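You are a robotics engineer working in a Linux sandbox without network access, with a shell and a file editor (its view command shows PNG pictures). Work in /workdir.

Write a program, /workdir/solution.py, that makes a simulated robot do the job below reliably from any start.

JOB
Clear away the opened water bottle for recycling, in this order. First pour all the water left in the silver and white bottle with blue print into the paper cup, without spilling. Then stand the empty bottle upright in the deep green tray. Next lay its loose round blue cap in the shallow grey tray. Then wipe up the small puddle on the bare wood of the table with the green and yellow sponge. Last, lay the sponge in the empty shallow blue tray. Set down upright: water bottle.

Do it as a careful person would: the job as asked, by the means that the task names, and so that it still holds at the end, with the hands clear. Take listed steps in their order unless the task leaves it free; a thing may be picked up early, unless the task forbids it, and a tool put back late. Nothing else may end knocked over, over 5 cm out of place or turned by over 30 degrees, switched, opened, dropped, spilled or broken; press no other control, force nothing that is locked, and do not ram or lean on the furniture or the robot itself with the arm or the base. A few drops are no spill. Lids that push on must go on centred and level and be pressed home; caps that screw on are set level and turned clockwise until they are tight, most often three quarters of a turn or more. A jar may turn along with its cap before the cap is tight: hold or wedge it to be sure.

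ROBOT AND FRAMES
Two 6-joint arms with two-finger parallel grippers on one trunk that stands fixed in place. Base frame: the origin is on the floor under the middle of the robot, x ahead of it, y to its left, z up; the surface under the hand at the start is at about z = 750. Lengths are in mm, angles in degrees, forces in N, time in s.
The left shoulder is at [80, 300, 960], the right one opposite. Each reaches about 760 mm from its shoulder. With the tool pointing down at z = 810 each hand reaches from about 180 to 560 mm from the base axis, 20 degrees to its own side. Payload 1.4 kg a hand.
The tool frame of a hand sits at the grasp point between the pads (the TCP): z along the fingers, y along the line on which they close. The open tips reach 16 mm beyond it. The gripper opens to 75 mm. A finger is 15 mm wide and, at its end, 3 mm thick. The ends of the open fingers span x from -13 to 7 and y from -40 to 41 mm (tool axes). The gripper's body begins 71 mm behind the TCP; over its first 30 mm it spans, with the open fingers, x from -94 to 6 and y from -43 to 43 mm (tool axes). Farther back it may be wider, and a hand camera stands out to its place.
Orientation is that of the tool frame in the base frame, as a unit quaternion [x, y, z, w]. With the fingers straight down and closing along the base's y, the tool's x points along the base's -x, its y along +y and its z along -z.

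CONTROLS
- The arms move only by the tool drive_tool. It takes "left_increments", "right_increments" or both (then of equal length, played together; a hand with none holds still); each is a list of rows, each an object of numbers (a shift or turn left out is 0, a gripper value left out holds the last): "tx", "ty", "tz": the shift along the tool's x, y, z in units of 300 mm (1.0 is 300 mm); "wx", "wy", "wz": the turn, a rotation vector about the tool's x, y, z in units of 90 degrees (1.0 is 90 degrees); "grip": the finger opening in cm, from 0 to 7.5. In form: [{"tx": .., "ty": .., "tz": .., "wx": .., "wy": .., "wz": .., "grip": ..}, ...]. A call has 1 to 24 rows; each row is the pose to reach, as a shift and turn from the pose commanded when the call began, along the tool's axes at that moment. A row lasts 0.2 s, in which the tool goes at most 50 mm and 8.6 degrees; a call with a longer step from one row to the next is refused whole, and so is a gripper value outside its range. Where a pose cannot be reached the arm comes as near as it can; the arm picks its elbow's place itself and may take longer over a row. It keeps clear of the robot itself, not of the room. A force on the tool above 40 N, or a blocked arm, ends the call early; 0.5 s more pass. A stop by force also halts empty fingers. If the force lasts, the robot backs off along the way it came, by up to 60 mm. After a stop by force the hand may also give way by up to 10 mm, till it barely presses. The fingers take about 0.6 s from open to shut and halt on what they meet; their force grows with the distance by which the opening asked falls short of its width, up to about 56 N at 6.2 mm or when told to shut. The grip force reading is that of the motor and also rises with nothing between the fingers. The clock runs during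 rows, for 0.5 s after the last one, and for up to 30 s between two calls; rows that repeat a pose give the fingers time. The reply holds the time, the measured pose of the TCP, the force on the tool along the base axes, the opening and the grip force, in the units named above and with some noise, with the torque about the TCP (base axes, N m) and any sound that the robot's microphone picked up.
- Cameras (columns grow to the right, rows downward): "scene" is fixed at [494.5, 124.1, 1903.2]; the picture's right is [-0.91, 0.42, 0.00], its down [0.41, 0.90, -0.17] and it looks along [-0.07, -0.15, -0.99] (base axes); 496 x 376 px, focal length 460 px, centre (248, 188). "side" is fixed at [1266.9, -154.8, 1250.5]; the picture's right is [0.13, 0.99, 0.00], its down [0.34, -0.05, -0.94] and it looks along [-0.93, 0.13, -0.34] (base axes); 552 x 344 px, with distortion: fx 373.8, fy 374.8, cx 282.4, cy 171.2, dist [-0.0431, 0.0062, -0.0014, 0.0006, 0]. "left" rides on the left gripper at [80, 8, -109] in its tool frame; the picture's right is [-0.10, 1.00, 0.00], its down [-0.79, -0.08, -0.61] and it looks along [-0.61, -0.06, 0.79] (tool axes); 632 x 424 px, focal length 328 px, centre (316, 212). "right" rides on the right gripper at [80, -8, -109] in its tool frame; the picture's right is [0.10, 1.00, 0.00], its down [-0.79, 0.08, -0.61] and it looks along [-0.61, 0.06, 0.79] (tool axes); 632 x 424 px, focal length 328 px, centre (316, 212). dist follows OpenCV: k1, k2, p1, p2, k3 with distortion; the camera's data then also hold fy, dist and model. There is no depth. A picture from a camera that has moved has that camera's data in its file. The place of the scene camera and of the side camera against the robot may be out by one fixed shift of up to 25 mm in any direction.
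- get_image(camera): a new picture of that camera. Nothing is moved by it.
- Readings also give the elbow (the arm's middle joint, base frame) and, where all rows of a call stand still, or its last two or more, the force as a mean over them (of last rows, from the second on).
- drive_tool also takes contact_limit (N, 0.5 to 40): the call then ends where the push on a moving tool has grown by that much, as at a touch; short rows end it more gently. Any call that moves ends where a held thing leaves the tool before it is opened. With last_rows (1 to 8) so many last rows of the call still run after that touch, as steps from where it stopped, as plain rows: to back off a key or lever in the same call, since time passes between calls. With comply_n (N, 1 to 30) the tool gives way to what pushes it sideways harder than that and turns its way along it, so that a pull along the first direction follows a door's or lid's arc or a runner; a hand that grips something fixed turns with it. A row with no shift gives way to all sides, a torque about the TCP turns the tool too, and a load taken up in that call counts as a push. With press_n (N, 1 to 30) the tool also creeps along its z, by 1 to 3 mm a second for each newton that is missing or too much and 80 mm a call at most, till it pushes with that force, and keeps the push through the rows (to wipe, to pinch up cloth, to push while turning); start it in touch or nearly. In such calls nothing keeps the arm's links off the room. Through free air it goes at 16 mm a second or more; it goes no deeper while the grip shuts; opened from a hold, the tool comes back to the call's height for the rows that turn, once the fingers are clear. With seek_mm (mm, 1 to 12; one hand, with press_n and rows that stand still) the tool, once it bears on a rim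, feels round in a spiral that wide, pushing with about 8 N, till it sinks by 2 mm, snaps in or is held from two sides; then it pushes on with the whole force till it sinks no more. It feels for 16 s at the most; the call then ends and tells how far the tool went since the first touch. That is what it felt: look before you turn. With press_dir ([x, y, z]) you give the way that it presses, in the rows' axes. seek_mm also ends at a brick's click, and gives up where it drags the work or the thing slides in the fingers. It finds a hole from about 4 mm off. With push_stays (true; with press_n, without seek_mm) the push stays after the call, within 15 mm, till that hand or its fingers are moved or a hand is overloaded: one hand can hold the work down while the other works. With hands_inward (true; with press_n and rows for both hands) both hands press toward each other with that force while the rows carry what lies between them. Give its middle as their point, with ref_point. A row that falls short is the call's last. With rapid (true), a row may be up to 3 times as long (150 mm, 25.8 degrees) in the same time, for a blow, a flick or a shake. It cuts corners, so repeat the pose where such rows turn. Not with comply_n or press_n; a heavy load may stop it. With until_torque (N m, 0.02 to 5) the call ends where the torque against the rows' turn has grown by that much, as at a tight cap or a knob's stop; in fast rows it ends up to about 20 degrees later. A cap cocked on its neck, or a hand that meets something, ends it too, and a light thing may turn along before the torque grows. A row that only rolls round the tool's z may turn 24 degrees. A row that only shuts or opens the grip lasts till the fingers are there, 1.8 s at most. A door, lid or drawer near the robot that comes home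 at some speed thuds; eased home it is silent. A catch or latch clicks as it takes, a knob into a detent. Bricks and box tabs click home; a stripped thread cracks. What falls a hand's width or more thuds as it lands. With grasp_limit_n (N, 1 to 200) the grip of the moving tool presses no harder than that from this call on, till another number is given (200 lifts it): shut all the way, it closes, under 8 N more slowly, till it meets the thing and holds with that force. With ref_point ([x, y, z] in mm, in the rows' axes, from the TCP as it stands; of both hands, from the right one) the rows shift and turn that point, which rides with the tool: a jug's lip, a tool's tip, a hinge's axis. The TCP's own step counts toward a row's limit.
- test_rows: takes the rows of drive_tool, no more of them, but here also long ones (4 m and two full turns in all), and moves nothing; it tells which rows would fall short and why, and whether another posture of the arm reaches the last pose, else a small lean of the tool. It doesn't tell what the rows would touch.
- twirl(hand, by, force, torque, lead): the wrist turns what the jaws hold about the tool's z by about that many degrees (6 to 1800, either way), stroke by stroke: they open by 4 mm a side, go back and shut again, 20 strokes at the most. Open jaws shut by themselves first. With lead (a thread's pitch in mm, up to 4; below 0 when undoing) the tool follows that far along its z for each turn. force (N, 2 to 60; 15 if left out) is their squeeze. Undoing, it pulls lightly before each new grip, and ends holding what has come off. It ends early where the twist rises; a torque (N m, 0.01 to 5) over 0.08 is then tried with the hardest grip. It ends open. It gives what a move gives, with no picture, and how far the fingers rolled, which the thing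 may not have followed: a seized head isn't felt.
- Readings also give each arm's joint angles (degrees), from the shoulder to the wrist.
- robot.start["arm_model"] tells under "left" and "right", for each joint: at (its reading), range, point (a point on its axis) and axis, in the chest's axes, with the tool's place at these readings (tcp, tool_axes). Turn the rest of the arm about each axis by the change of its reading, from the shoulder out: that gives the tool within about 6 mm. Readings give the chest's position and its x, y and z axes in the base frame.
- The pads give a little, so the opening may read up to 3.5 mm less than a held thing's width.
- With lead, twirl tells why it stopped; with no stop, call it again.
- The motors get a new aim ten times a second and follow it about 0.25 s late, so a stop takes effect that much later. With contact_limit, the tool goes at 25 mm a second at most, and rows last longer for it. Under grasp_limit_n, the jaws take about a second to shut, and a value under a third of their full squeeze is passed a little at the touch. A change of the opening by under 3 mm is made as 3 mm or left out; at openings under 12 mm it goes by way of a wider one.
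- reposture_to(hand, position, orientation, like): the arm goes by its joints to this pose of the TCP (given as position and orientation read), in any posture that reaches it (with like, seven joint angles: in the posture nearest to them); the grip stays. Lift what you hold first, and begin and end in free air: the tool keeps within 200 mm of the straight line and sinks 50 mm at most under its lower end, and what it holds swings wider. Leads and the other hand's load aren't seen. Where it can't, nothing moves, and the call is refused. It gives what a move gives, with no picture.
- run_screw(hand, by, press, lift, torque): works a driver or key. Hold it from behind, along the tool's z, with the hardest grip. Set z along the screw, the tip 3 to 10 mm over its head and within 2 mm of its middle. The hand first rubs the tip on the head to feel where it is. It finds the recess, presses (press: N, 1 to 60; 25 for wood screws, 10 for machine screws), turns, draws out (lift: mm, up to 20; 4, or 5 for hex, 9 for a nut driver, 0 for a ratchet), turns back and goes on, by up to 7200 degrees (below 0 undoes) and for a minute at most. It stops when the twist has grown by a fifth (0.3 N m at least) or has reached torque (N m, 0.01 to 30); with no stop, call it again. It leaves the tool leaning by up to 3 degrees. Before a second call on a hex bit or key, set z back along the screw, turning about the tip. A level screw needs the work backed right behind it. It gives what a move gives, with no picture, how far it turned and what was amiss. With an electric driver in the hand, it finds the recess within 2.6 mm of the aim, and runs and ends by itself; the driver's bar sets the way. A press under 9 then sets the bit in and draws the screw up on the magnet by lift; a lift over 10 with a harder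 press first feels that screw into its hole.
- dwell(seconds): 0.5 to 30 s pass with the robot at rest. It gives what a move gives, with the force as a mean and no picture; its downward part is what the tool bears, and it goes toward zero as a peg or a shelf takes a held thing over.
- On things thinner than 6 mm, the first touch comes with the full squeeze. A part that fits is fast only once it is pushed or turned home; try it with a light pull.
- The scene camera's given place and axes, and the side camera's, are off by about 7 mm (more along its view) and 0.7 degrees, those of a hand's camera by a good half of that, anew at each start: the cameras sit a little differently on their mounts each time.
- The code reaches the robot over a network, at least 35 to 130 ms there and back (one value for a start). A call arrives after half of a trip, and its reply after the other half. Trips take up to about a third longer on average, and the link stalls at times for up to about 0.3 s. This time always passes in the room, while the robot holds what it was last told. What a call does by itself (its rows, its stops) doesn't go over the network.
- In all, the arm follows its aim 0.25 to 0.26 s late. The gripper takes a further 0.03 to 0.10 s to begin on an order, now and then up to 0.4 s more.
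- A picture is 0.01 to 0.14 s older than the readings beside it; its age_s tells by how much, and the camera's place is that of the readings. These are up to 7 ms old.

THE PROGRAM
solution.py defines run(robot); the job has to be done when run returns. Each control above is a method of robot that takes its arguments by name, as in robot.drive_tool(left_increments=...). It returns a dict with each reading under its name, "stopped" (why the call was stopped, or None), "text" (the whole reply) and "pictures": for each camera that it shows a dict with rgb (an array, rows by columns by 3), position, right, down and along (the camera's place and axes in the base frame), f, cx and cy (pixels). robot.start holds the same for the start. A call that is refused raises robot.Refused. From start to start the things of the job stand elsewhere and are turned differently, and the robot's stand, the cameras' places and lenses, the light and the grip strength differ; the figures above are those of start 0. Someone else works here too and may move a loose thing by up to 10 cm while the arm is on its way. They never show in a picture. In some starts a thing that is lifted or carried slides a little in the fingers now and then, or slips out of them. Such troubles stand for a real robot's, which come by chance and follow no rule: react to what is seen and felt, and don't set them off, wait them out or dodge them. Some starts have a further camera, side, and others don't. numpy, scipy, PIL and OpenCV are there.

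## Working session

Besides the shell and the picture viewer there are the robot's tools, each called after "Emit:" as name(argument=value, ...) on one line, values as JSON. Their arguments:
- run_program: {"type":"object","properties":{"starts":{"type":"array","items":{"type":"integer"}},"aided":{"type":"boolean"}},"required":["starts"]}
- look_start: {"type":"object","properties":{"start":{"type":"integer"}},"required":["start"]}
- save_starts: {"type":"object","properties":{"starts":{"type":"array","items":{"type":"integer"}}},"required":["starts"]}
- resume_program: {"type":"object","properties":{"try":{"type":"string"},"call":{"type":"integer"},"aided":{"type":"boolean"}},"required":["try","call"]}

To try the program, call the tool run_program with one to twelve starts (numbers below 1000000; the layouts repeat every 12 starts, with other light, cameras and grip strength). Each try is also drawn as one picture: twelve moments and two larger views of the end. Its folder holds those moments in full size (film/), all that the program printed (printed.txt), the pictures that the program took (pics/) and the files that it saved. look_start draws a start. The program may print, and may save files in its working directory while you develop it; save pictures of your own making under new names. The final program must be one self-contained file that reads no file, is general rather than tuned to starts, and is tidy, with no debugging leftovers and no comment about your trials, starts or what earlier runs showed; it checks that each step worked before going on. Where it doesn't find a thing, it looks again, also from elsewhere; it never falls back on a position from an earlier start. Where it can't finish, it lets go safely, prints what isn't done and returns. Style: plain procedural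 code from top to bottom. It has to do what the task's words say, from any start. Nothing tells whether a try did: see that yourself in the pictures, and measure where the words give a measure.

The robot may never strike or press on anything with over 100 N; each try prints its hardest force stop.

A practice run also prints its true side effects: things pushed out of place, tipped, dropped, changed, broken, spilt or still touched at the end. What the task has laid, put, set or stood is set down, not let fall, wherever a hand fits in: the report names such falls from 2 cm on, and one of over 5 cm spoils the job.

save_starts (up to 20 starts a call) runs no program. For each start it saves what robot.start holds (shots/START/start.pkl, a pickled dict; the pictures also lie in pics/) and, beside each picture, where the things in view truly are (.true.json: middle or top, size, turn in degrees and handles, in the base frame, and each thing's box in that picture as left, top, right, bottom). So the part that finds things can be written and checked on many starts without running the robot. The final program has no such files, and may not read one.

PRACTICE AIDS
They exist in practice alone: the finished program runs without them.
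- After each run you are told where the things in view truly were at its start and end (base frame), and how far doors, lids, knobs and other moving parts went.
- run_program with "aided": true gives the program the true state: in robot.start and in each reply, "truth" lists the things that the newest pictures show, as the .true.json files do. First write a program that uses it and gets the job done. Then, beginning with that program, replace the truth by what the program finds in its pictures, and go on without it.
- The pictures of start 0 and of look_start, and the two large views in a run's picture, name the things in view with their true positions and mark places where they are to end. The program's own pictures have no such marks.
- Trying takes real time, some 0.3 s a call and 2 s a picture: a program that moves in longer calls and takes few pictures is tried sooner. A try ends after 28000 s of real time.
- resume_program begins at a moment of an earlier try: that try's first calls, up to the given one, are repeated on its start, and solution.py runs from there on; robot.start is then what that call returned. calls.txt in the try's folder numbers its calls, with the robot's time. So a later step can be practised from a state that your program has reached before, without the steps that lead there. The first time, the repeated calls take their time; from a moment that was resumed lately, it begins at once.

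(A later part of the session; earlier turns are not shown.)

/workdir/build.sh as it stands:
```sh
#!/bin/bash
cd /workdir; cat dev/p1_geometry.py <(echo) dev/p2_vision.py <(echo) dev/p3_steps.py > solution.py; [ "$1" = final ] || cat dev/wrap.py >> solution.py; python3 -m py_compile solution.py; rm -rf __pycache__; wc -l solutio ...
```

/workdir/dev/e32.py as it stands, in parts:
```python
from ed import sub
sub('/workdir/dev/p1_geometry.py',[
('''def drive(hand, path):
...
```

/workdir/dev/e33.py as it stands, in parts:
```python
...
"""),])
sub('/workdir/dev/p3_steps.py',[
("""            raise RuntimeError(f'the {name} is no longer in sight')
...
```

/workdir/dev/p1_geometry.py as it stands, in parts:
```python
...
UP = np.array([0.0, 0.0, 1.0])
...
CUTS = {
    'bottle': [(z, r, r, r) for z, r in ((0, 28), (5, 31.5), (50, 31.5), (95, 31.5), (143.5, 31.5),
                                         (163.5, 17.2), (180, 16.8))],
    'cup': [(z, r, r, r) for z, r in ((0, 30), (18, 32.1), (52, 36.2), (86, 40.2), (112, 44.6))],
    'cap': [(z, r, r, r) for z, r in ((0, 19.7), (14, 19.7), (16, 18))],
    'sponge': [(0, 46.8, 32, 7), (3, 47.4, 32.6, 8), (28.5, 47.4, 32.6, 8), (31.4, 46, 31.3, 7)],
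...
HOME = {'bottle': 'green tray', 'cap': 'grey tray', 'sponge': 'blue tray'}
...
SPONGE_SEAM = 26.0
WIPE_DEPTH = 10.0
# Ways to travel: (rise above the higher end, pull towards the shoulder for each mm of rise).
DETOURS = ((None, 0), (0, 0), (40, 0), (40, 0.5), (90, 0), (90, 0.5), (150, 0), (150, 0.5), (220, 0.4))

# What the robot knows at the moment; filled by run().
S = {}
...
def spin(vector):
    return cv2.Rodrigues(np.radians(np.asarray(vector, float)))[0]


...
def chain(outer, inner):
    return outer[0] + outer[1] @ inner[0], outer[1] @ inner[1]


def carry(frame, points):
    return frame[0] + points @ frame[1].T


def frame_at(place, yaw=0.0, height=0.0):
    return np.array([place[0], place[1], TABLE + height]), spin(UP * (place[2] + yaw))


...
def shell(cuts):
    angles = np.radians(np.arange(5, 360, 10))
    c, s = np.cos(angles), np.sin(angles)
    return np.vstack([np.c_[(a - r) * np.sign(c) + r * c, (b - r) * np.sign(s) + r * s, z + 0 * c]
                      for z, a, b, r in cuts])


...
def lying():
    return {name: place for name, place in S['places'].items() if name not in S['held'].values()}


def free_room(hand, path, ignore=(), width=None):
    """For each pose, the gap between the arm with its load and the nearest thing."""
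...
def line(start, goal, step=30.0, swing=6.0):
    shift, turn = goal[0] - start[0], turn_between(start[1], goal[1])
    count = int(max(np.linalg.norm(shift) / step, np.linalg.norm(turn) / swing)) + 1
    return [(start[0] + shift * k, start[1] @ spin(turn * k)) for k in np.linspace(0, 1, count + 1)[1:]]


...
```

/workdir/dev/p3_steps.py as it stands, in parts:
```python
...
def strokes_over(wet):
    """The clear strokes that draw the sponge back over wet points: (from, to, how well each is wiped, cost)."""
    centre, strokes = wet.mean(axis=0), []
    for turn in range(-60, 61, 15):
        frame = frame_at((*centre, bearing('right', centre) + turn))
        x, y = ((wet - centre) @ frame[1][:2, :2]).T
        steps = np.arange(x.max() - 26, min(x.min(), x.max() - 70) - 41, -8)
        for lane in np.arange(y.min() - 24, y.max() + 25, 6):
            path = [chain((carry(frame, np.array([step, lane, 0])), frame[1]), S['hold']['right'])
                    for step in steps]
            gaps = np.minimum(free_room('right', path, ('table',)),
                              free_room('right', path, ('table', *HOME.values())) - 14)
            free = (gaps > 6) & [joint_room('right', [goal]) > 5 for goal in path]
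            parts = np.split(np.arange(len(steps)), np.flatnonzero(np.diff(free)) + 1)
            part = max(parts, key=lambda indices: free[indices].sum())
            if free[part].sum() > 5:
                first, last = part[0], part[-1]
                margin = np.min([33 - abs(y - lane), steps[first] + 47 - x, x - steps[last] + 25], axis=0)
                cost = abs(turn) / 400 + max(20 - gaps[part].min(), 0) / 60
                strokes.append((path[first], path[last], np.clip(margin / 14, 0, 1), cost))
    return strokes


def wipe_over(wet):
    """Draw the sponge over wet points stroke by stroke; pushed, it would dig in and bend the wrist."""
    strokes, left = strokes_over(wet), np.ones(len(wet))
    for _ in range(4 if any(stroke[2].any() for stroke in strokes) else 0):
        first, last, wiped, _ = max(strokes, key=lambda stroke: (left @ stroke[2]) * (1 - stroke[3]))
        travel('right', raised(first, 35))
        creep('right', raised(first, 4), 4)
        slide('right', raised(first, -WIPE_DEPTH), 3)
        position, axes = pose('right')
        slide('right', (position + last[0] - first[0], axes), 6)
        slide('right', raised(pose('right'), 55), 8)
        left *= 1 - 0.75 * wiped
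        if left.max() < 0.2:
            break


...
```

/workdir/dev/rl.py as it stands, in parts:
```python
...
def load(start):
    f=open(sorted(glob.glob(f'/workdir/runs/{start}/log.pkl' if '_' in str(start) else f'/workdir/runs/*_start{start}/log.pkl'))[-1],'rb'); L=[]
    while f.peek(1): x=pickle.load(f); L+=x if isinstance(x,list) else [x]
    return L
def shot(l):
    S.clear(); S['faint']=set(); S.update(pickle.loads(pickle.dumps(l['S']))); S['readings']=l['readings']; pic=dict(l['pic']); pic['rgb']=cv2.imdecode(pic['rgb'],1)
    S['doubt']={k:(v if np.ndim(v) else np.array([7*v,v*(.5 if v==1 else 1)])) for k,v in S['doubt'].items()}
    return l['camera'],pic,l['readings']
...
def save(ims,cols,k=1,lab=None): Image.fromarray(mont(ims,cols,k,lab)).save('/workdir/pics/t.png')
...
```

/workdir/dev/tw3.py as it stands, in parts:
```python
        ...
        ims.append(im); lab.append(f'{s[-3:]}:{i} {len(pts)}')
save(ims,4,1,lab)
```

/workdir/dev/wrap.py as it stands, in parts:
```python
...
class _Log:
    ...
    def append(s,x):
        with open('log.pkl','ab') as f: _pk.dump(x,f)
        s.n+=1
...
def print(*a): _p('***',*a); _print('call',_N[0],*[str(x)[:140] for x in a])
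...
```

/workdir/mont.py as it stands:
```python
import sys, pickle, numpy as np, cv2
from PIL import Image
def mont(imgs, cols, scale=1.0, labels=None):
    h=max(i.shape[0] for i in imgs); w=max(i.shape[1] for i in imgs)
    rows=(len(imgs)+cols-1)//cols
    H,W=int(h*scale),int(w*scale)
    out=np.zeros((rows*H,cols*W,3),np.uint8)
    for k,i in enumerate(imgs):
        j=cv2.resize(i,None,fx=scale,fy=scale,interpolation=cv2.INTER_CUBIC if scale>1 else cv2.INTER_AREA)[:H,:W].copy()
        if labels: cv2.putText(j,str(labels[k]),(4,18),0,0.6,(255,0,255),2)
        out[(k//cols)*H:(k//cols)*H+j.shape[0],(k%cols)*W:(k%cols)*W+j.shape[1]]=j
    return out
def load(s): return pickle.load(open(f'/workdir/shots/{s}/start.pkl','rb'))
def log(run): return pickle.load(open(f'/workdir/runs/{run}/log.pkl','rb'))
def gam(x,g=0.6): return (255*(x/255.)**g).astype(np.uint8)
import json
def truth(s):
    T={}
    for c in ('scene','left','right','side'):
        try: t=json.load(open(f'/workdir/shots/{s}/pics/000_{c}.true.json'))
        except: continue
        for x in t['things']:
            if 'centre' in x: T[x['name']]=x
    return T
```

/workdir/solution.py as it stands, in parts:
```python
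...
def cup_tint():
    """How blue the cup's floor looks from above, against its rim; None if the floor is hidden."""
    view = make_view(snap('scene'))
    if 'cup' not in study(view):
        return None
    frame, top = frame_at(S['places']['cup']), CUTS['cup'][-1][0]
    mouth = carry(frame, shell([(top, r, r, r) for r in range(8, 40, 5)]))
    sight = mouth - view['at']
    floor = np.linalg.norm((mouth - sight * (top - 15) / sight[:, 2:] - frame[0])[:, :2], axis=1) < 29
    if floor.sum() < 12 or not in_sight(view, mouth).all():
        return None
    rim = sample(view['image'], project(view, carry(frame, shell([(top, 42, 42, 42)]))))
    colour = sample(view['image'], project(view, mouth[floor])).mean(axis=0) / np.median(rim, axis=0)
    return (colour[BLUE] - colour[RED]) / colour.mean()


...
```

```bash
cd /workdir; cat > dev/thalo.py <<'EOF'
from rl import *
import time
def plan(wet,n,stop=0.2,gain=None,left=None):
    strokes=strokes_over(wet); left=np.ones(len(wet)) if left is None else left.copy(); out=[]
    for _ in range(n):
        s=max(strokes,key=lambda s:(left@s[2])*(1-s[3]))
        if gain is not None and out and left@s[2]<gain*len(wet): break
        out.append(s); left*=1-.75*s[2]
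        if left.max()<stop: break
    return out,left
def foot(s):
    h=S['hold']['right']; inv=(-h[1].T@h[0],h[1].T)
    a,b=chain(s[0],inv),chain(s[1],inv)
    return a,b
def margin(out,pts):
    M=[]
    for s in out:
        a,b=foot(s); L=np.linalg.norm(a[0]-b[0]); x,y=((pts-a[0][:2])@a[1][:2,:2]).T
        M.append(np.min([33-abs(y),47-x,x+L+25],axis=0))
    return np.array(M)
def draw(out,rim):
    im=np.full((330,330,3),235,np.uint8); c=rim.mean(axis=0)
    P=lambda p:np.int32(np.c_[165-(p[:,1]-c[1]),120-(p[:,0]-c[0])]*16)
    for n,pl in lying().items():
        z,l,w,r=CUTS[n][-1] if n!='bottle' else CUTS[n][2]
        pts=carry(frame_at(pl),shell([(0,l,w,r)]))
        for u in P(pts): cv2.circle(im,tuple(map(int,u)),16,(0,0,0),-1,cv2.LINE_AA,4)
    for u in P(rim): cv2.circle(im,tuple(map(int,u)),10,(0,100,255),-1,cv2.LINE_AA,4)
    for k,s in enumerate(out):
        a,b=foot(s); pts=np.vstack([carry(a,np.array([[47,33,0],[47,-33,0.]])),carry(b,np.array([[-47,-33,0],[-47,33,0.]]))])
        cv2.polylines(im,[P(pts)],True,[(255,0,0),(0,160,0),(200,0,200),(230,150,0),(0,170,170),(90,90,90)][k],1,cv2.LINE_AA,4)
    return im
ims=[];lab=[]
for st in sys.argv[1:]:
    L=load(st); ii=[i for i,l in enumerate(L) if 'see_water' in l['who']]
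    if not ii: print(st,'no wipe'); continue
    shot(L[ii[0]]); rim=S['puddle']; c=rim.mean(axis=0)
    u=(rim-c)/np.linalg.norm(rim-c,axis=1,keepdims=True)
    halo=rim+12*u
    for name,wet,n in (('old',rim,4),('new',rim+SPREAD*u if 'SPREAD' in globals() else halo,6)):
        t=time.time(); out,left=plan(wet,n); t=time.time()-t
        mr,mh=margin(out,rim),margin(out,halo)
        gaps=[free_room('right',line(s[0],s[1],8),('table',)).min() for s in out]
        cup=[free_room('right',line(s[0],s[1],8),('table',*HOME.values())).min() for s in out]
        print(st,name,len(out),'rim best margin min %.0f'%mr.max(0).min(),'2nd %.0f'%np.sort(mr,0)[-2].min(),'halo min %.0f'%mh.max(0).min(),'share<4: %.2f'%(mh.max(0)<4).mean(),'gaps',np.round(gaps),'cup',np.round(cup),'%.1fs'%t)
        ims.append(draw(out,rim)); lab.append(st+' '+name)
save(ims,6,.8,lab)
EOF
./py dev/thalo.py 020_start600 020_start601 018_start506 020_start603 020_start604 020_start605 020_start606 020_start607 020_start608 020_start609 020_start610 020_start611
```

```text
020_start600 old 4 rim best margin min 10 2nd 8 halo min -0 share<4: 0.08 gaps [54. 20. 62. 20.] cup [105.  65. 107.  65.] 2.4s
020_start600 new 6 rim best margin min 12 2nd 6 halo min 9 share<4: 0.00 gaps [66. 14. 68. 14. 41. 14.] cup [106.  59. 111.  59.  41.  49.] 2.8s
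020_start601 old 4 rim best margin min 12 2nd 9 halo min 1 share<4: 0.07 gaps [52. 40. 81. 40.] cup [84. 89. 81. 89.] 2.9s
020_start601 new 6 rim best margin min 8 2nd 6 halo min 9 share<4: 0.00 gaps [32. 65. 48. 65. 38. 68.] cup [83. 65. 81. 65. 89. 68.] 3.1s
018_start506 old 4 rim best margin min 4 2nd -12 halo min -1 share<4: 0.16 gaps [23. 24.  9. 23.] cup [38. 34. 28. 31.] 2.9s
018_start506 new 6 rim best margin min 7 2nd 4 halo min 5 share<4: 0.00 gaps [17. 33. 10. 11. 34. 16.] cup [42. 33. 23. 46. 34. 23.] 2.8s
020_start603 old 4 rim best margin min 9 2nd 9 halo min -3 share<4: 0.11 gaps [23. 46. 19. 46.] cup [59. 46. 66. 46.] 2.3s
020_start603 new 6 rim best margin min 9 2nd 6 halo min 9 share<4: 0.00 gaps [38. 13. 11. 36.  7. 36.] cup [38. 60. 48. 36. 54. 36.] 3.5s
020_start604 old 4 rim best margin min 9 2nd 7 halo min 4 share<4: 0.00 gaps [51. 32. 45. 45.] cup [51. 32. 45. 45.] 2.1s
020_start604 new 6 rim best margin min 8 2nd 7 halo min 8 share<4: 0.00 gaps [65. 31. 37. 22. 37. 22.] cup [65. 31. 37. 41. 37. 41.] 4.4s
020_start605 old 4 rim best margin min 4 2nd 1 halo min -5 share<4: 0.07 gaps [40. 23. 31. 35.] cup [46. 34. 31. 48.] 3.8s
020_start605 new 6 rim best margin min 17 2nd 7 halo min 13 share<4: 0.00 gaps [24. 31. 15. 24. 19. 18.] cup [55. 31. 22. 41. 39. 46.] 5.2s
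020_start606 old 4 rim best margin min 12 2nd 8 halo min 3 share<4: 0.01 gaps [85. 90. 85. 84.] cup [ 97. 122.  85. 121.] 3.6s
020_start606 new 6 rim best margin min 7 2nd 3 halo min 9 share<4: 0.00 gaps [75. 78. 78. 78. 75. 62.] cup [ 75. 115.  78. 115.  75. 109.] 3.0s
020_start607 old 4 rim best margin min 14 2nd -4 halo min 2 share<4: 0.04 gaps [23. 22. 43. 17.] cup [60. 51. 43. 54.] 1.8s
020_start607 new 6 rim best margin min 13 2nd 9 halo min 9 share<4: 0.00 gaps [17. 24. 11. 36. 11. 36.] cup [54. 51. 48. 36. 48. 36.] 2.5s
020_start608 old 4 rim best margin min 8 2nd 3 halo min -3 share<4: 0.29 gaps [22. 23. 16.  6.] cup [43. 23. 48. 26.] 2.0s
020_start608 new 6 rim best margin min 5 2nd -9 halo min -0 share<4: 0.04 gaps [22. 10. 10. 17. 10.  7.] cup [42. 32. 42. 23. 42. 30.] 3.0s
020_start609 old 4 rim best margin min 11 2nd -7 halo min -1 share<4: 0.08 gaps [41. 26. 13. 34.] cup [41. 26. 34. 34.] 3.8s
020_start609 new 6 rim best margin min 12 2nd 9 halo min 5 share<4: 0.00 gaps [29. 10.  8. 26.  9. 10.] cup [51. 31. 31. 36. 29. 31.] 3.6s
020_start610 old 4 rim best margin min 9 2nd 9 halo min -3 share<4: 0.25 gaps [36. 21. 21. 36.] cup [36. 61. 61. 36.] 2.0s
020_start610 new 6 rim best margin min 9 2nd 3 halo min 9 share<4: 0.00 gaps [28.  9. 28.  7. 23.  9.] cup [28. 49. 28. 56. 23. 49.] 2.8s
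020_start611 old 4 rim best margin min 12 2nd 9 halo min 1 share<4: 0.05 gaps [55. 29. 71. 29.] cup [73. 78. 71. 78.] 2.2s
020_start611 new 6 rim best margin min 9 2nd 6 halo min 9 share<4: 0.00 gaps [56. 23. 34. 56. 29. 60.] cup [56. 72. 74. 56. 78. 60.] 5.1s
```

View /workdir/pics/t.png

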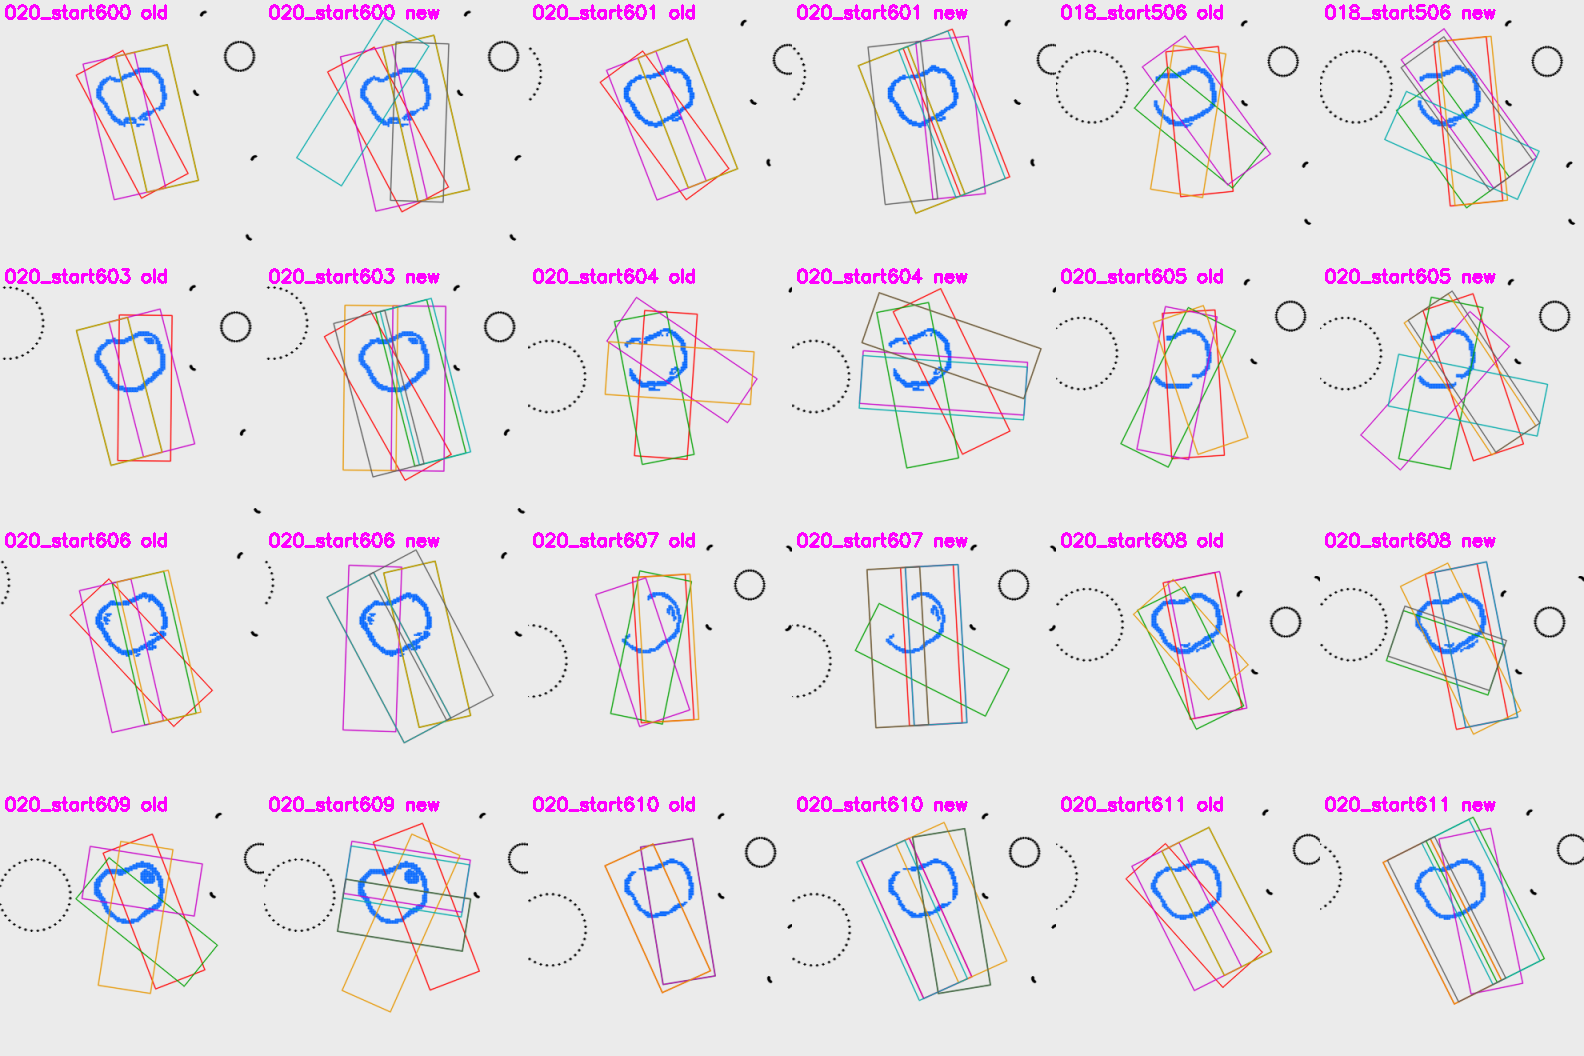

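```bash
cd /workdir; cp dev/p3_steps.py dev/p3_steps.v1; cp dev/p1_geometry.py dev/p1_geometry.v1
python3 - <<'EOF'
p='/workdir/dev/p3_steps.py'; s=open(p).read()
def rep(a,b):
    global s
    assert s.count(a)==1,a
    s=s.replace(a,b)
rep("steps = np.arange(x.max() - 26, min(x.min(), x.max() - 70) - 41, -8)","steps = np.arange(x.max() - 36, min(x.min(), x.max() - 90) - 31, -8)")
rep("for lane in np.arange(y.min() - 24, y.max() + 25, 6):","for lane in np.arange(y.min() - 14, y.max() + 15, 6):")
rep("cost = abs(turn) / 400 + max(20 - gaps[part].min(), 0) / 60","cost = abs(turn) / 400 + max(1 - gaps[part].min() / 20, 0) ** 2")
rep("""    strokes, left = strokes_over(wet), np.ones(len(wet))
    for _ in range(4 if any""","""    wet = np.vstack([wet] + [wet[k::6] + SPLASH * spin(UP * 60 * k)[:2, 0] for k in range(6)])
    strokes, left = strokes_over(wet), np.ones(len(wet))
    for _ in range(6 if any""")
open(p,'w').write(s)
p='/workdir/dev/p1_geometry.py'; s=open(p).read()
rep("WIPE_DEPTH = 10.0\n","WIPE_DEPTH = 10.0\n# How far round the water there may be splashes too faint to see.\nSPLASH = 10.0\n")
open(p,'w').write(s)
s=open('/workdir/dev/thalo.py').read()
rep("(('old',rim,4),('new',rim+SPREAD*u if 'SPREAD' in globals() else halo,6))","(('new',np.vstack([rim] + [rim[k::6] + SPLASH * spin(UP * 60 * k)[:2, 0] for k in range(6)]),6),)")
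rep("save(ims,6,.8,lab)","save(ims,4,1,lab)")
open('/workdir/dev/thalo2.py','w').write(s)
EOF
./py dev/thalo2.py 020_start600 020_start601 018_start506 020_start603 020_start604 020_start605 020_start606 020_start607 020_start608 020_start609 020_start610 020_start611
```

```text
020_start600 new 6 rim best margin min 10 2nd 9 halo min 4 share<4: 0.00 gaps [55. 22. 70. 22. 70. 16.] cup [106.  67. 109.  67. 109.  61.] 3.6s
020_start601 new 6 rim best margin min 15 2nd 9 halo min 5 share<4: 0.00 gaps [47. 80. 47. 35. 35. 75.] cup [96. 80. 80. 92. 84. 75.] 4.1s
018_start506 new 6 rim best margin min 4 2nd -4 halo min -3 share<4: 0.11 gaps [26. 23. 29. 20.  8. 29.] cup [35. 31. 35. 33. 29. 35.] 3.8s
020_start603 new 6 rim best margin min 12 2nd 6 halo min 2 share<4: 0.05 gaps [20. 45. 18. 45. 18. 41.] cup [67. 45. 55. 45. 55. 41.] 2.6s
020_start604 new 6 rim best margin min 9 2nd 8 halo min -1 share<4: 0.04 gaps [49. 30. 61. 39. 31. 49.] cup [49. 30. 61. 39. 31. 50.] 2.4s
020_start605 new 6 rim best margin min 11 2nd 5 halo min 4 share<4: 0.00 gaps [31. 35. 26. 31. 24. 18.] cup [42. 48. 32. 31. 42. 52.] 2.4s
020_start606 new 6 rim best margin min 9 2nd 9 halo min 2 share<4: 0.01 gaps [81. 85. 85. 85. 85. 79.] cup [ 99. 122.  85. 122.  85. 116.] 4.0s
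020_start607 new 6 rim best margin min 13 2nd 13 halo min 2 share<4: 0.03 gaps [18. 30. 18. 41. 18. 35.] cup [55. 43. 55. 41. 55. 35.] 3.6s
020_start608 new 6 rim best margin min 7 2nd 4 halo min -3 share<4: 0.09 gaps [23. 27. 17. 19. 11. 11.] cup [42. 27. 48. 25. 44. 26.] 3.6s
020_start609 new 6 rim best margin min 11 2nd 4 halo min -1 share<4: 0.06 gaps [41. 12. 33. 11. 35. 11.] cup [41. 35. 33. 33. 35. 34.] 3.6s
020_start610 new 6 rim best margin min 10 2nd 10 halo min 2 share<4: 0.08 gaps [33. 16. 35. 16. 35. 16.] cup [38. 56. 35. 56. 35. 56.] 2.3s
020_start611 new 6 rim best margin min 12 2nd 9 halo min 7 share<4: 0.00 gaps [71. 29. 57. 29. 67. 23.] cup [72. 78. 73. 78. 67. 72.] 2.1s
```

View /workdir/pics/t.png

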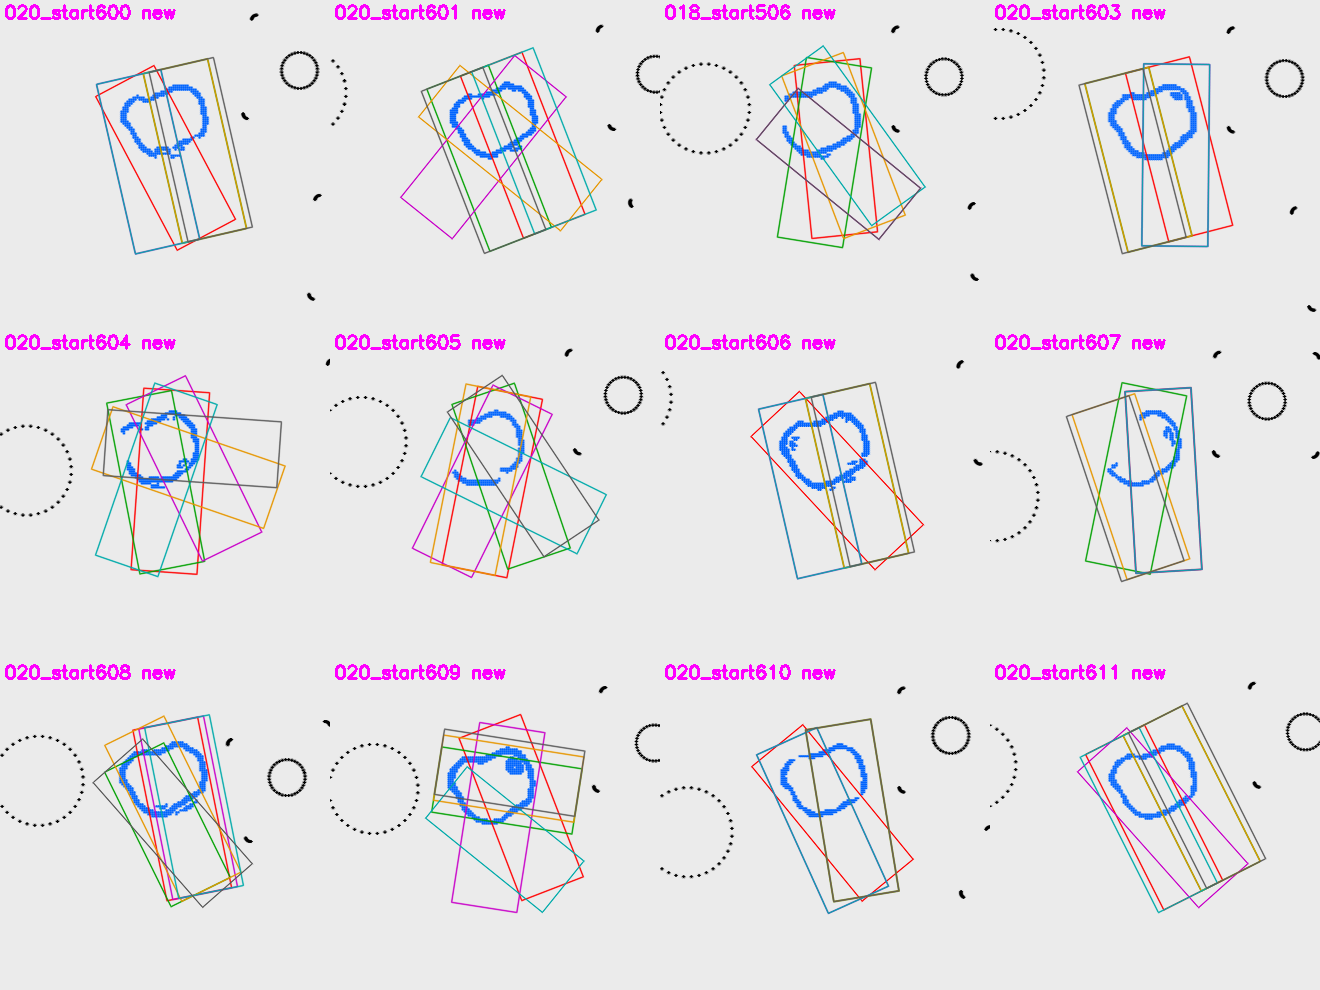

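```bash
cd /workdir; cat > dev/thalo3.py <<'EOF'
import sys
args=sys.argv[1:]; sys.argv=sys.argv[:1]
exec(open('/workdir/dev/thalo.py').read().split("ims=[];lab=[]")[0])
ims=[];lab=[]
for st in args:
    L=load(st); ii=[i for i,l in enumerate(L) if 'see_water' in l['who']]
    shot(L[ii[0]]); rim=S['puddle']; c=rim.mean(axis=0)
    u=(rim-c)/np.linalg.norm(rim-c,axis=1,keepdims=True); halo=rim+12*u
    inner=np.vstack([c+(rim-c)*k for k in (0,.25,.5,.75,1)])
    right=halo[u[:,1]<-.8]
    for name,wet in (('ring',rim+SPLASH*u),('both',np.vstack([rim[::2],rim+SPLASH*u]))):
        out,left=plan(wet,6)
        mr,mh=margin(out,inner),margin(out,halo)
        gaps=[free_room('right',line(s[0],s[1],8),('table',)).min() for s in out]
        cup=[free_room('right',line(s[0],s[1],8),('table',*HOME.values())).min() for s in out]
        front=max(carry(foot(s)[0],np.array([[47,30,0],[47,-30,0.]]))[:,0].max() for s in out)-rim[:,0].max()
        print(st,name,len(out),'body best %.0f'%mr.max(0).min(),'2nd %.0f'%np.sort(mr,0)[-2].min(),'halo min %.0f'%mh.max(0).min(),'right %.0f'%margin(out,right).max(0).min(),'front %.0f'%front,'gaps',np.round(gaps),'cup %.0f'%min(cup))
EOF
./py dev/thalo3.py 020_start600 020_start601 018_start506 020_start603 020_start604 020_start605 > /tmp/a.txt & ./py dev/thalo3.py 020_start606 020_start607 020_start608 020_start609 020_start610 020_start611 > /tmp/b.txt; wait; cat /tmp/a.txt /tmp/b.txt
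```

```text
020_start600 ring 6 body best 9 2nd 6 halo min 9 right 9 front 29 gaps [49. 20. 68. 14. 74. 14.] cup 59
020_start600 both 6 body best 9 2nd 7 halo min 8 right 9 front 29 gaps [60. 20. 68. 14. 74. 20.] cup 59
020_start601 ring 6 body best 9 2nd 6 halo min 9 right 11 front 34 gaps [34. 72. 40. 72. 49. 77.] cup 72
020_start601 both 6 body best 9 2nd 6 halo min 9 right 9 front 34 gaps [40. 72. 34. 77. 40. 72.] cup 72
018_start506 ring 6 body best 4 2nd -8 halo min -1 right 3 front 35 gaps [17. 25. 16.  9. 17. 25.] cup 28
018_start506 both 6 body best 4 2nd -12 halo min -1 right 9 front 35 gaps [23. 23. 25.  9. 11. 25.] cup 28
020_start603 ring 6 body best 11 2nd 6 halo min 3 right 3 front 47 gaps [50. 17. 38. 17. 42. 13.] cup 38
020_start603 both 6 body best 9 2nd 6 halo min 3 right 3 front 28 gaps [17. 42. 19. 42. 13. 42.] cup 42
020_start604 ring 6 body best 7 2nd 6 halo min 8 right 18 front 42 gaps [45. 47. 48. 33. 48. 33.] cup 45
020_start604 both 6 body best 9 2nd 6 halo min 8 right 21 front 39 gaps [39. 45. 48. 33. 48. 33.] cup 39
020_start605 ring 6 body best 11 2nd 4 halo min 8 right 10 front 35 gaps [24. 31. 34. 18. 23. 18.] cup 31
020_start605 both 6 body best 11 2nd 4 halo min 8 right 8 front 35 gaps [35. 31. 18. 34. 18. 23.] cup 31
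020_start606 ring 5 body best 7 2nd 5 halo min 10 right 10 front 42 gaps [91. 62. 80. 78. 86.] cup 80
020_start606 both 5 body best 7 2nd 5 halo min 10 right 10 front 42 gaps [91. 62. 85. 78. 80.] cup 80
020_start607 ring 6 body best 15 2nd 12 halo min 9 right 9 front 31 gaps [17. 32. 17. 36. 11. 36.] cup 32
020_start607 both 6 body best 15 2nd 12 halo min 9 right 9 front 31 gaps [17. 32. 17. 36. 11. 36.] cup 32
020_start608 ring 6 body best 6 2nd 1 halo min -3 right 3 front 28 gaps [16. 17. 10. 17. 11. 10.] cup 26
020_start608 both 6 body best 6 2nd 1 halo min -3 right 3 front 28 gaps [22. 17. 16. 17. 10. 11.] cup 25
020_start609 ring 6 body best 13 2nd 4 halo min 3 right 12 front 36 gaps [29. 30. 13. 34. 12. 10.] cup 29
020_start609 both 6 body best 6 2nd 4 halo min 1 right 8 front 34 gaps [35. 31. 13. 35. 13. 35.] cup 32
020_start610 ring 6 body best 6 2nd 6 halo min 3 right 3 front 25 gaps [35. 15. 30. 15. 30. 15.] cup 30
020_start610 both 6 body best 12 2nd 6 halo min 3 right 3 front 25 gaps [35. 15. 30. 15. 31. 15.] cup 30
020_start611 ring 5 body best 6 2nd 5 halo min 8 right 9 front 41 gaps [61. 23. 67. 23. 61.] cup 61
020_start611 both 6 body best 9 2nd 6 halo min 9 right 9 front 41 gaps [61. 23. 67. 29. 62. 23.] cup 62
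```

```bash
cd /workdir; python3 - <<'EOF'
p='/workdir/dev/p3_steps.py'; s=open(p).read()
a="    wet = np.vstack([wet] + [wet[k::6] + SPLASH * spin(UP * 60 * k)[:2, 0] for k in range(6)])\n"
b="""    away = wet - wet.mean(axis=0)
    wet = np.vstack([wet[::2], wet + SPLASH * away / np.linalg.norm(away, axis=1, keepdims=True).clip(1)])
"""
assert s.count(a)==1
s=s.replace(a,b)
a="    return None\n\n\n\n\n"
open(p,'w').write(s)
EOF
./build.sh final; diff keep_final_v1.py solution.py; awk 'length>115' solution.py | wc -l; grep -n -c "open(\|pickle\|truth" solution.py
```

```text
1452 solution.py
63a64,65
> # How far round the water there may be splashes too faint to see.
> SPLASH = 10.0
1288,1289c1290,1291
<         steps = np.arange(x.max() - 26, min(x.min(), x.max() - 70) - 41, -8)
<         for lane in np.arange(y.min() - 24, y.max() + 25, 6):
---
>         steps = np.arange(x.max() - 36, min(x.min(), x.max() - 90) - 31, -8)
>         for lane in np.arange(y.min() - 14, y.max() + 15, 6):
1300c1302
<                 cost = abs(turn) / 400 + max(20 - gaps[part].min(), 0) / 60
---
>                 cost = abs(turn) / 400 + max(1 - gaps[part].min() / 20, 0) ** 2
1306a1309,1310
>     away = wet - wet.mean(axis=0)
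>     wet = np.vstack([wet[::2], wet + SPLASH * away / np.linalg.norm(away, axis=1, keepdims=True).clip(1)])
1308c1312
<     for _ in range(4 if any(stroke[2].any() for stroke in strokes) else 0):
---
>     for _ in range(6 if any(stroke[2].any() for stroke in strokes) else 0):
0
0
```

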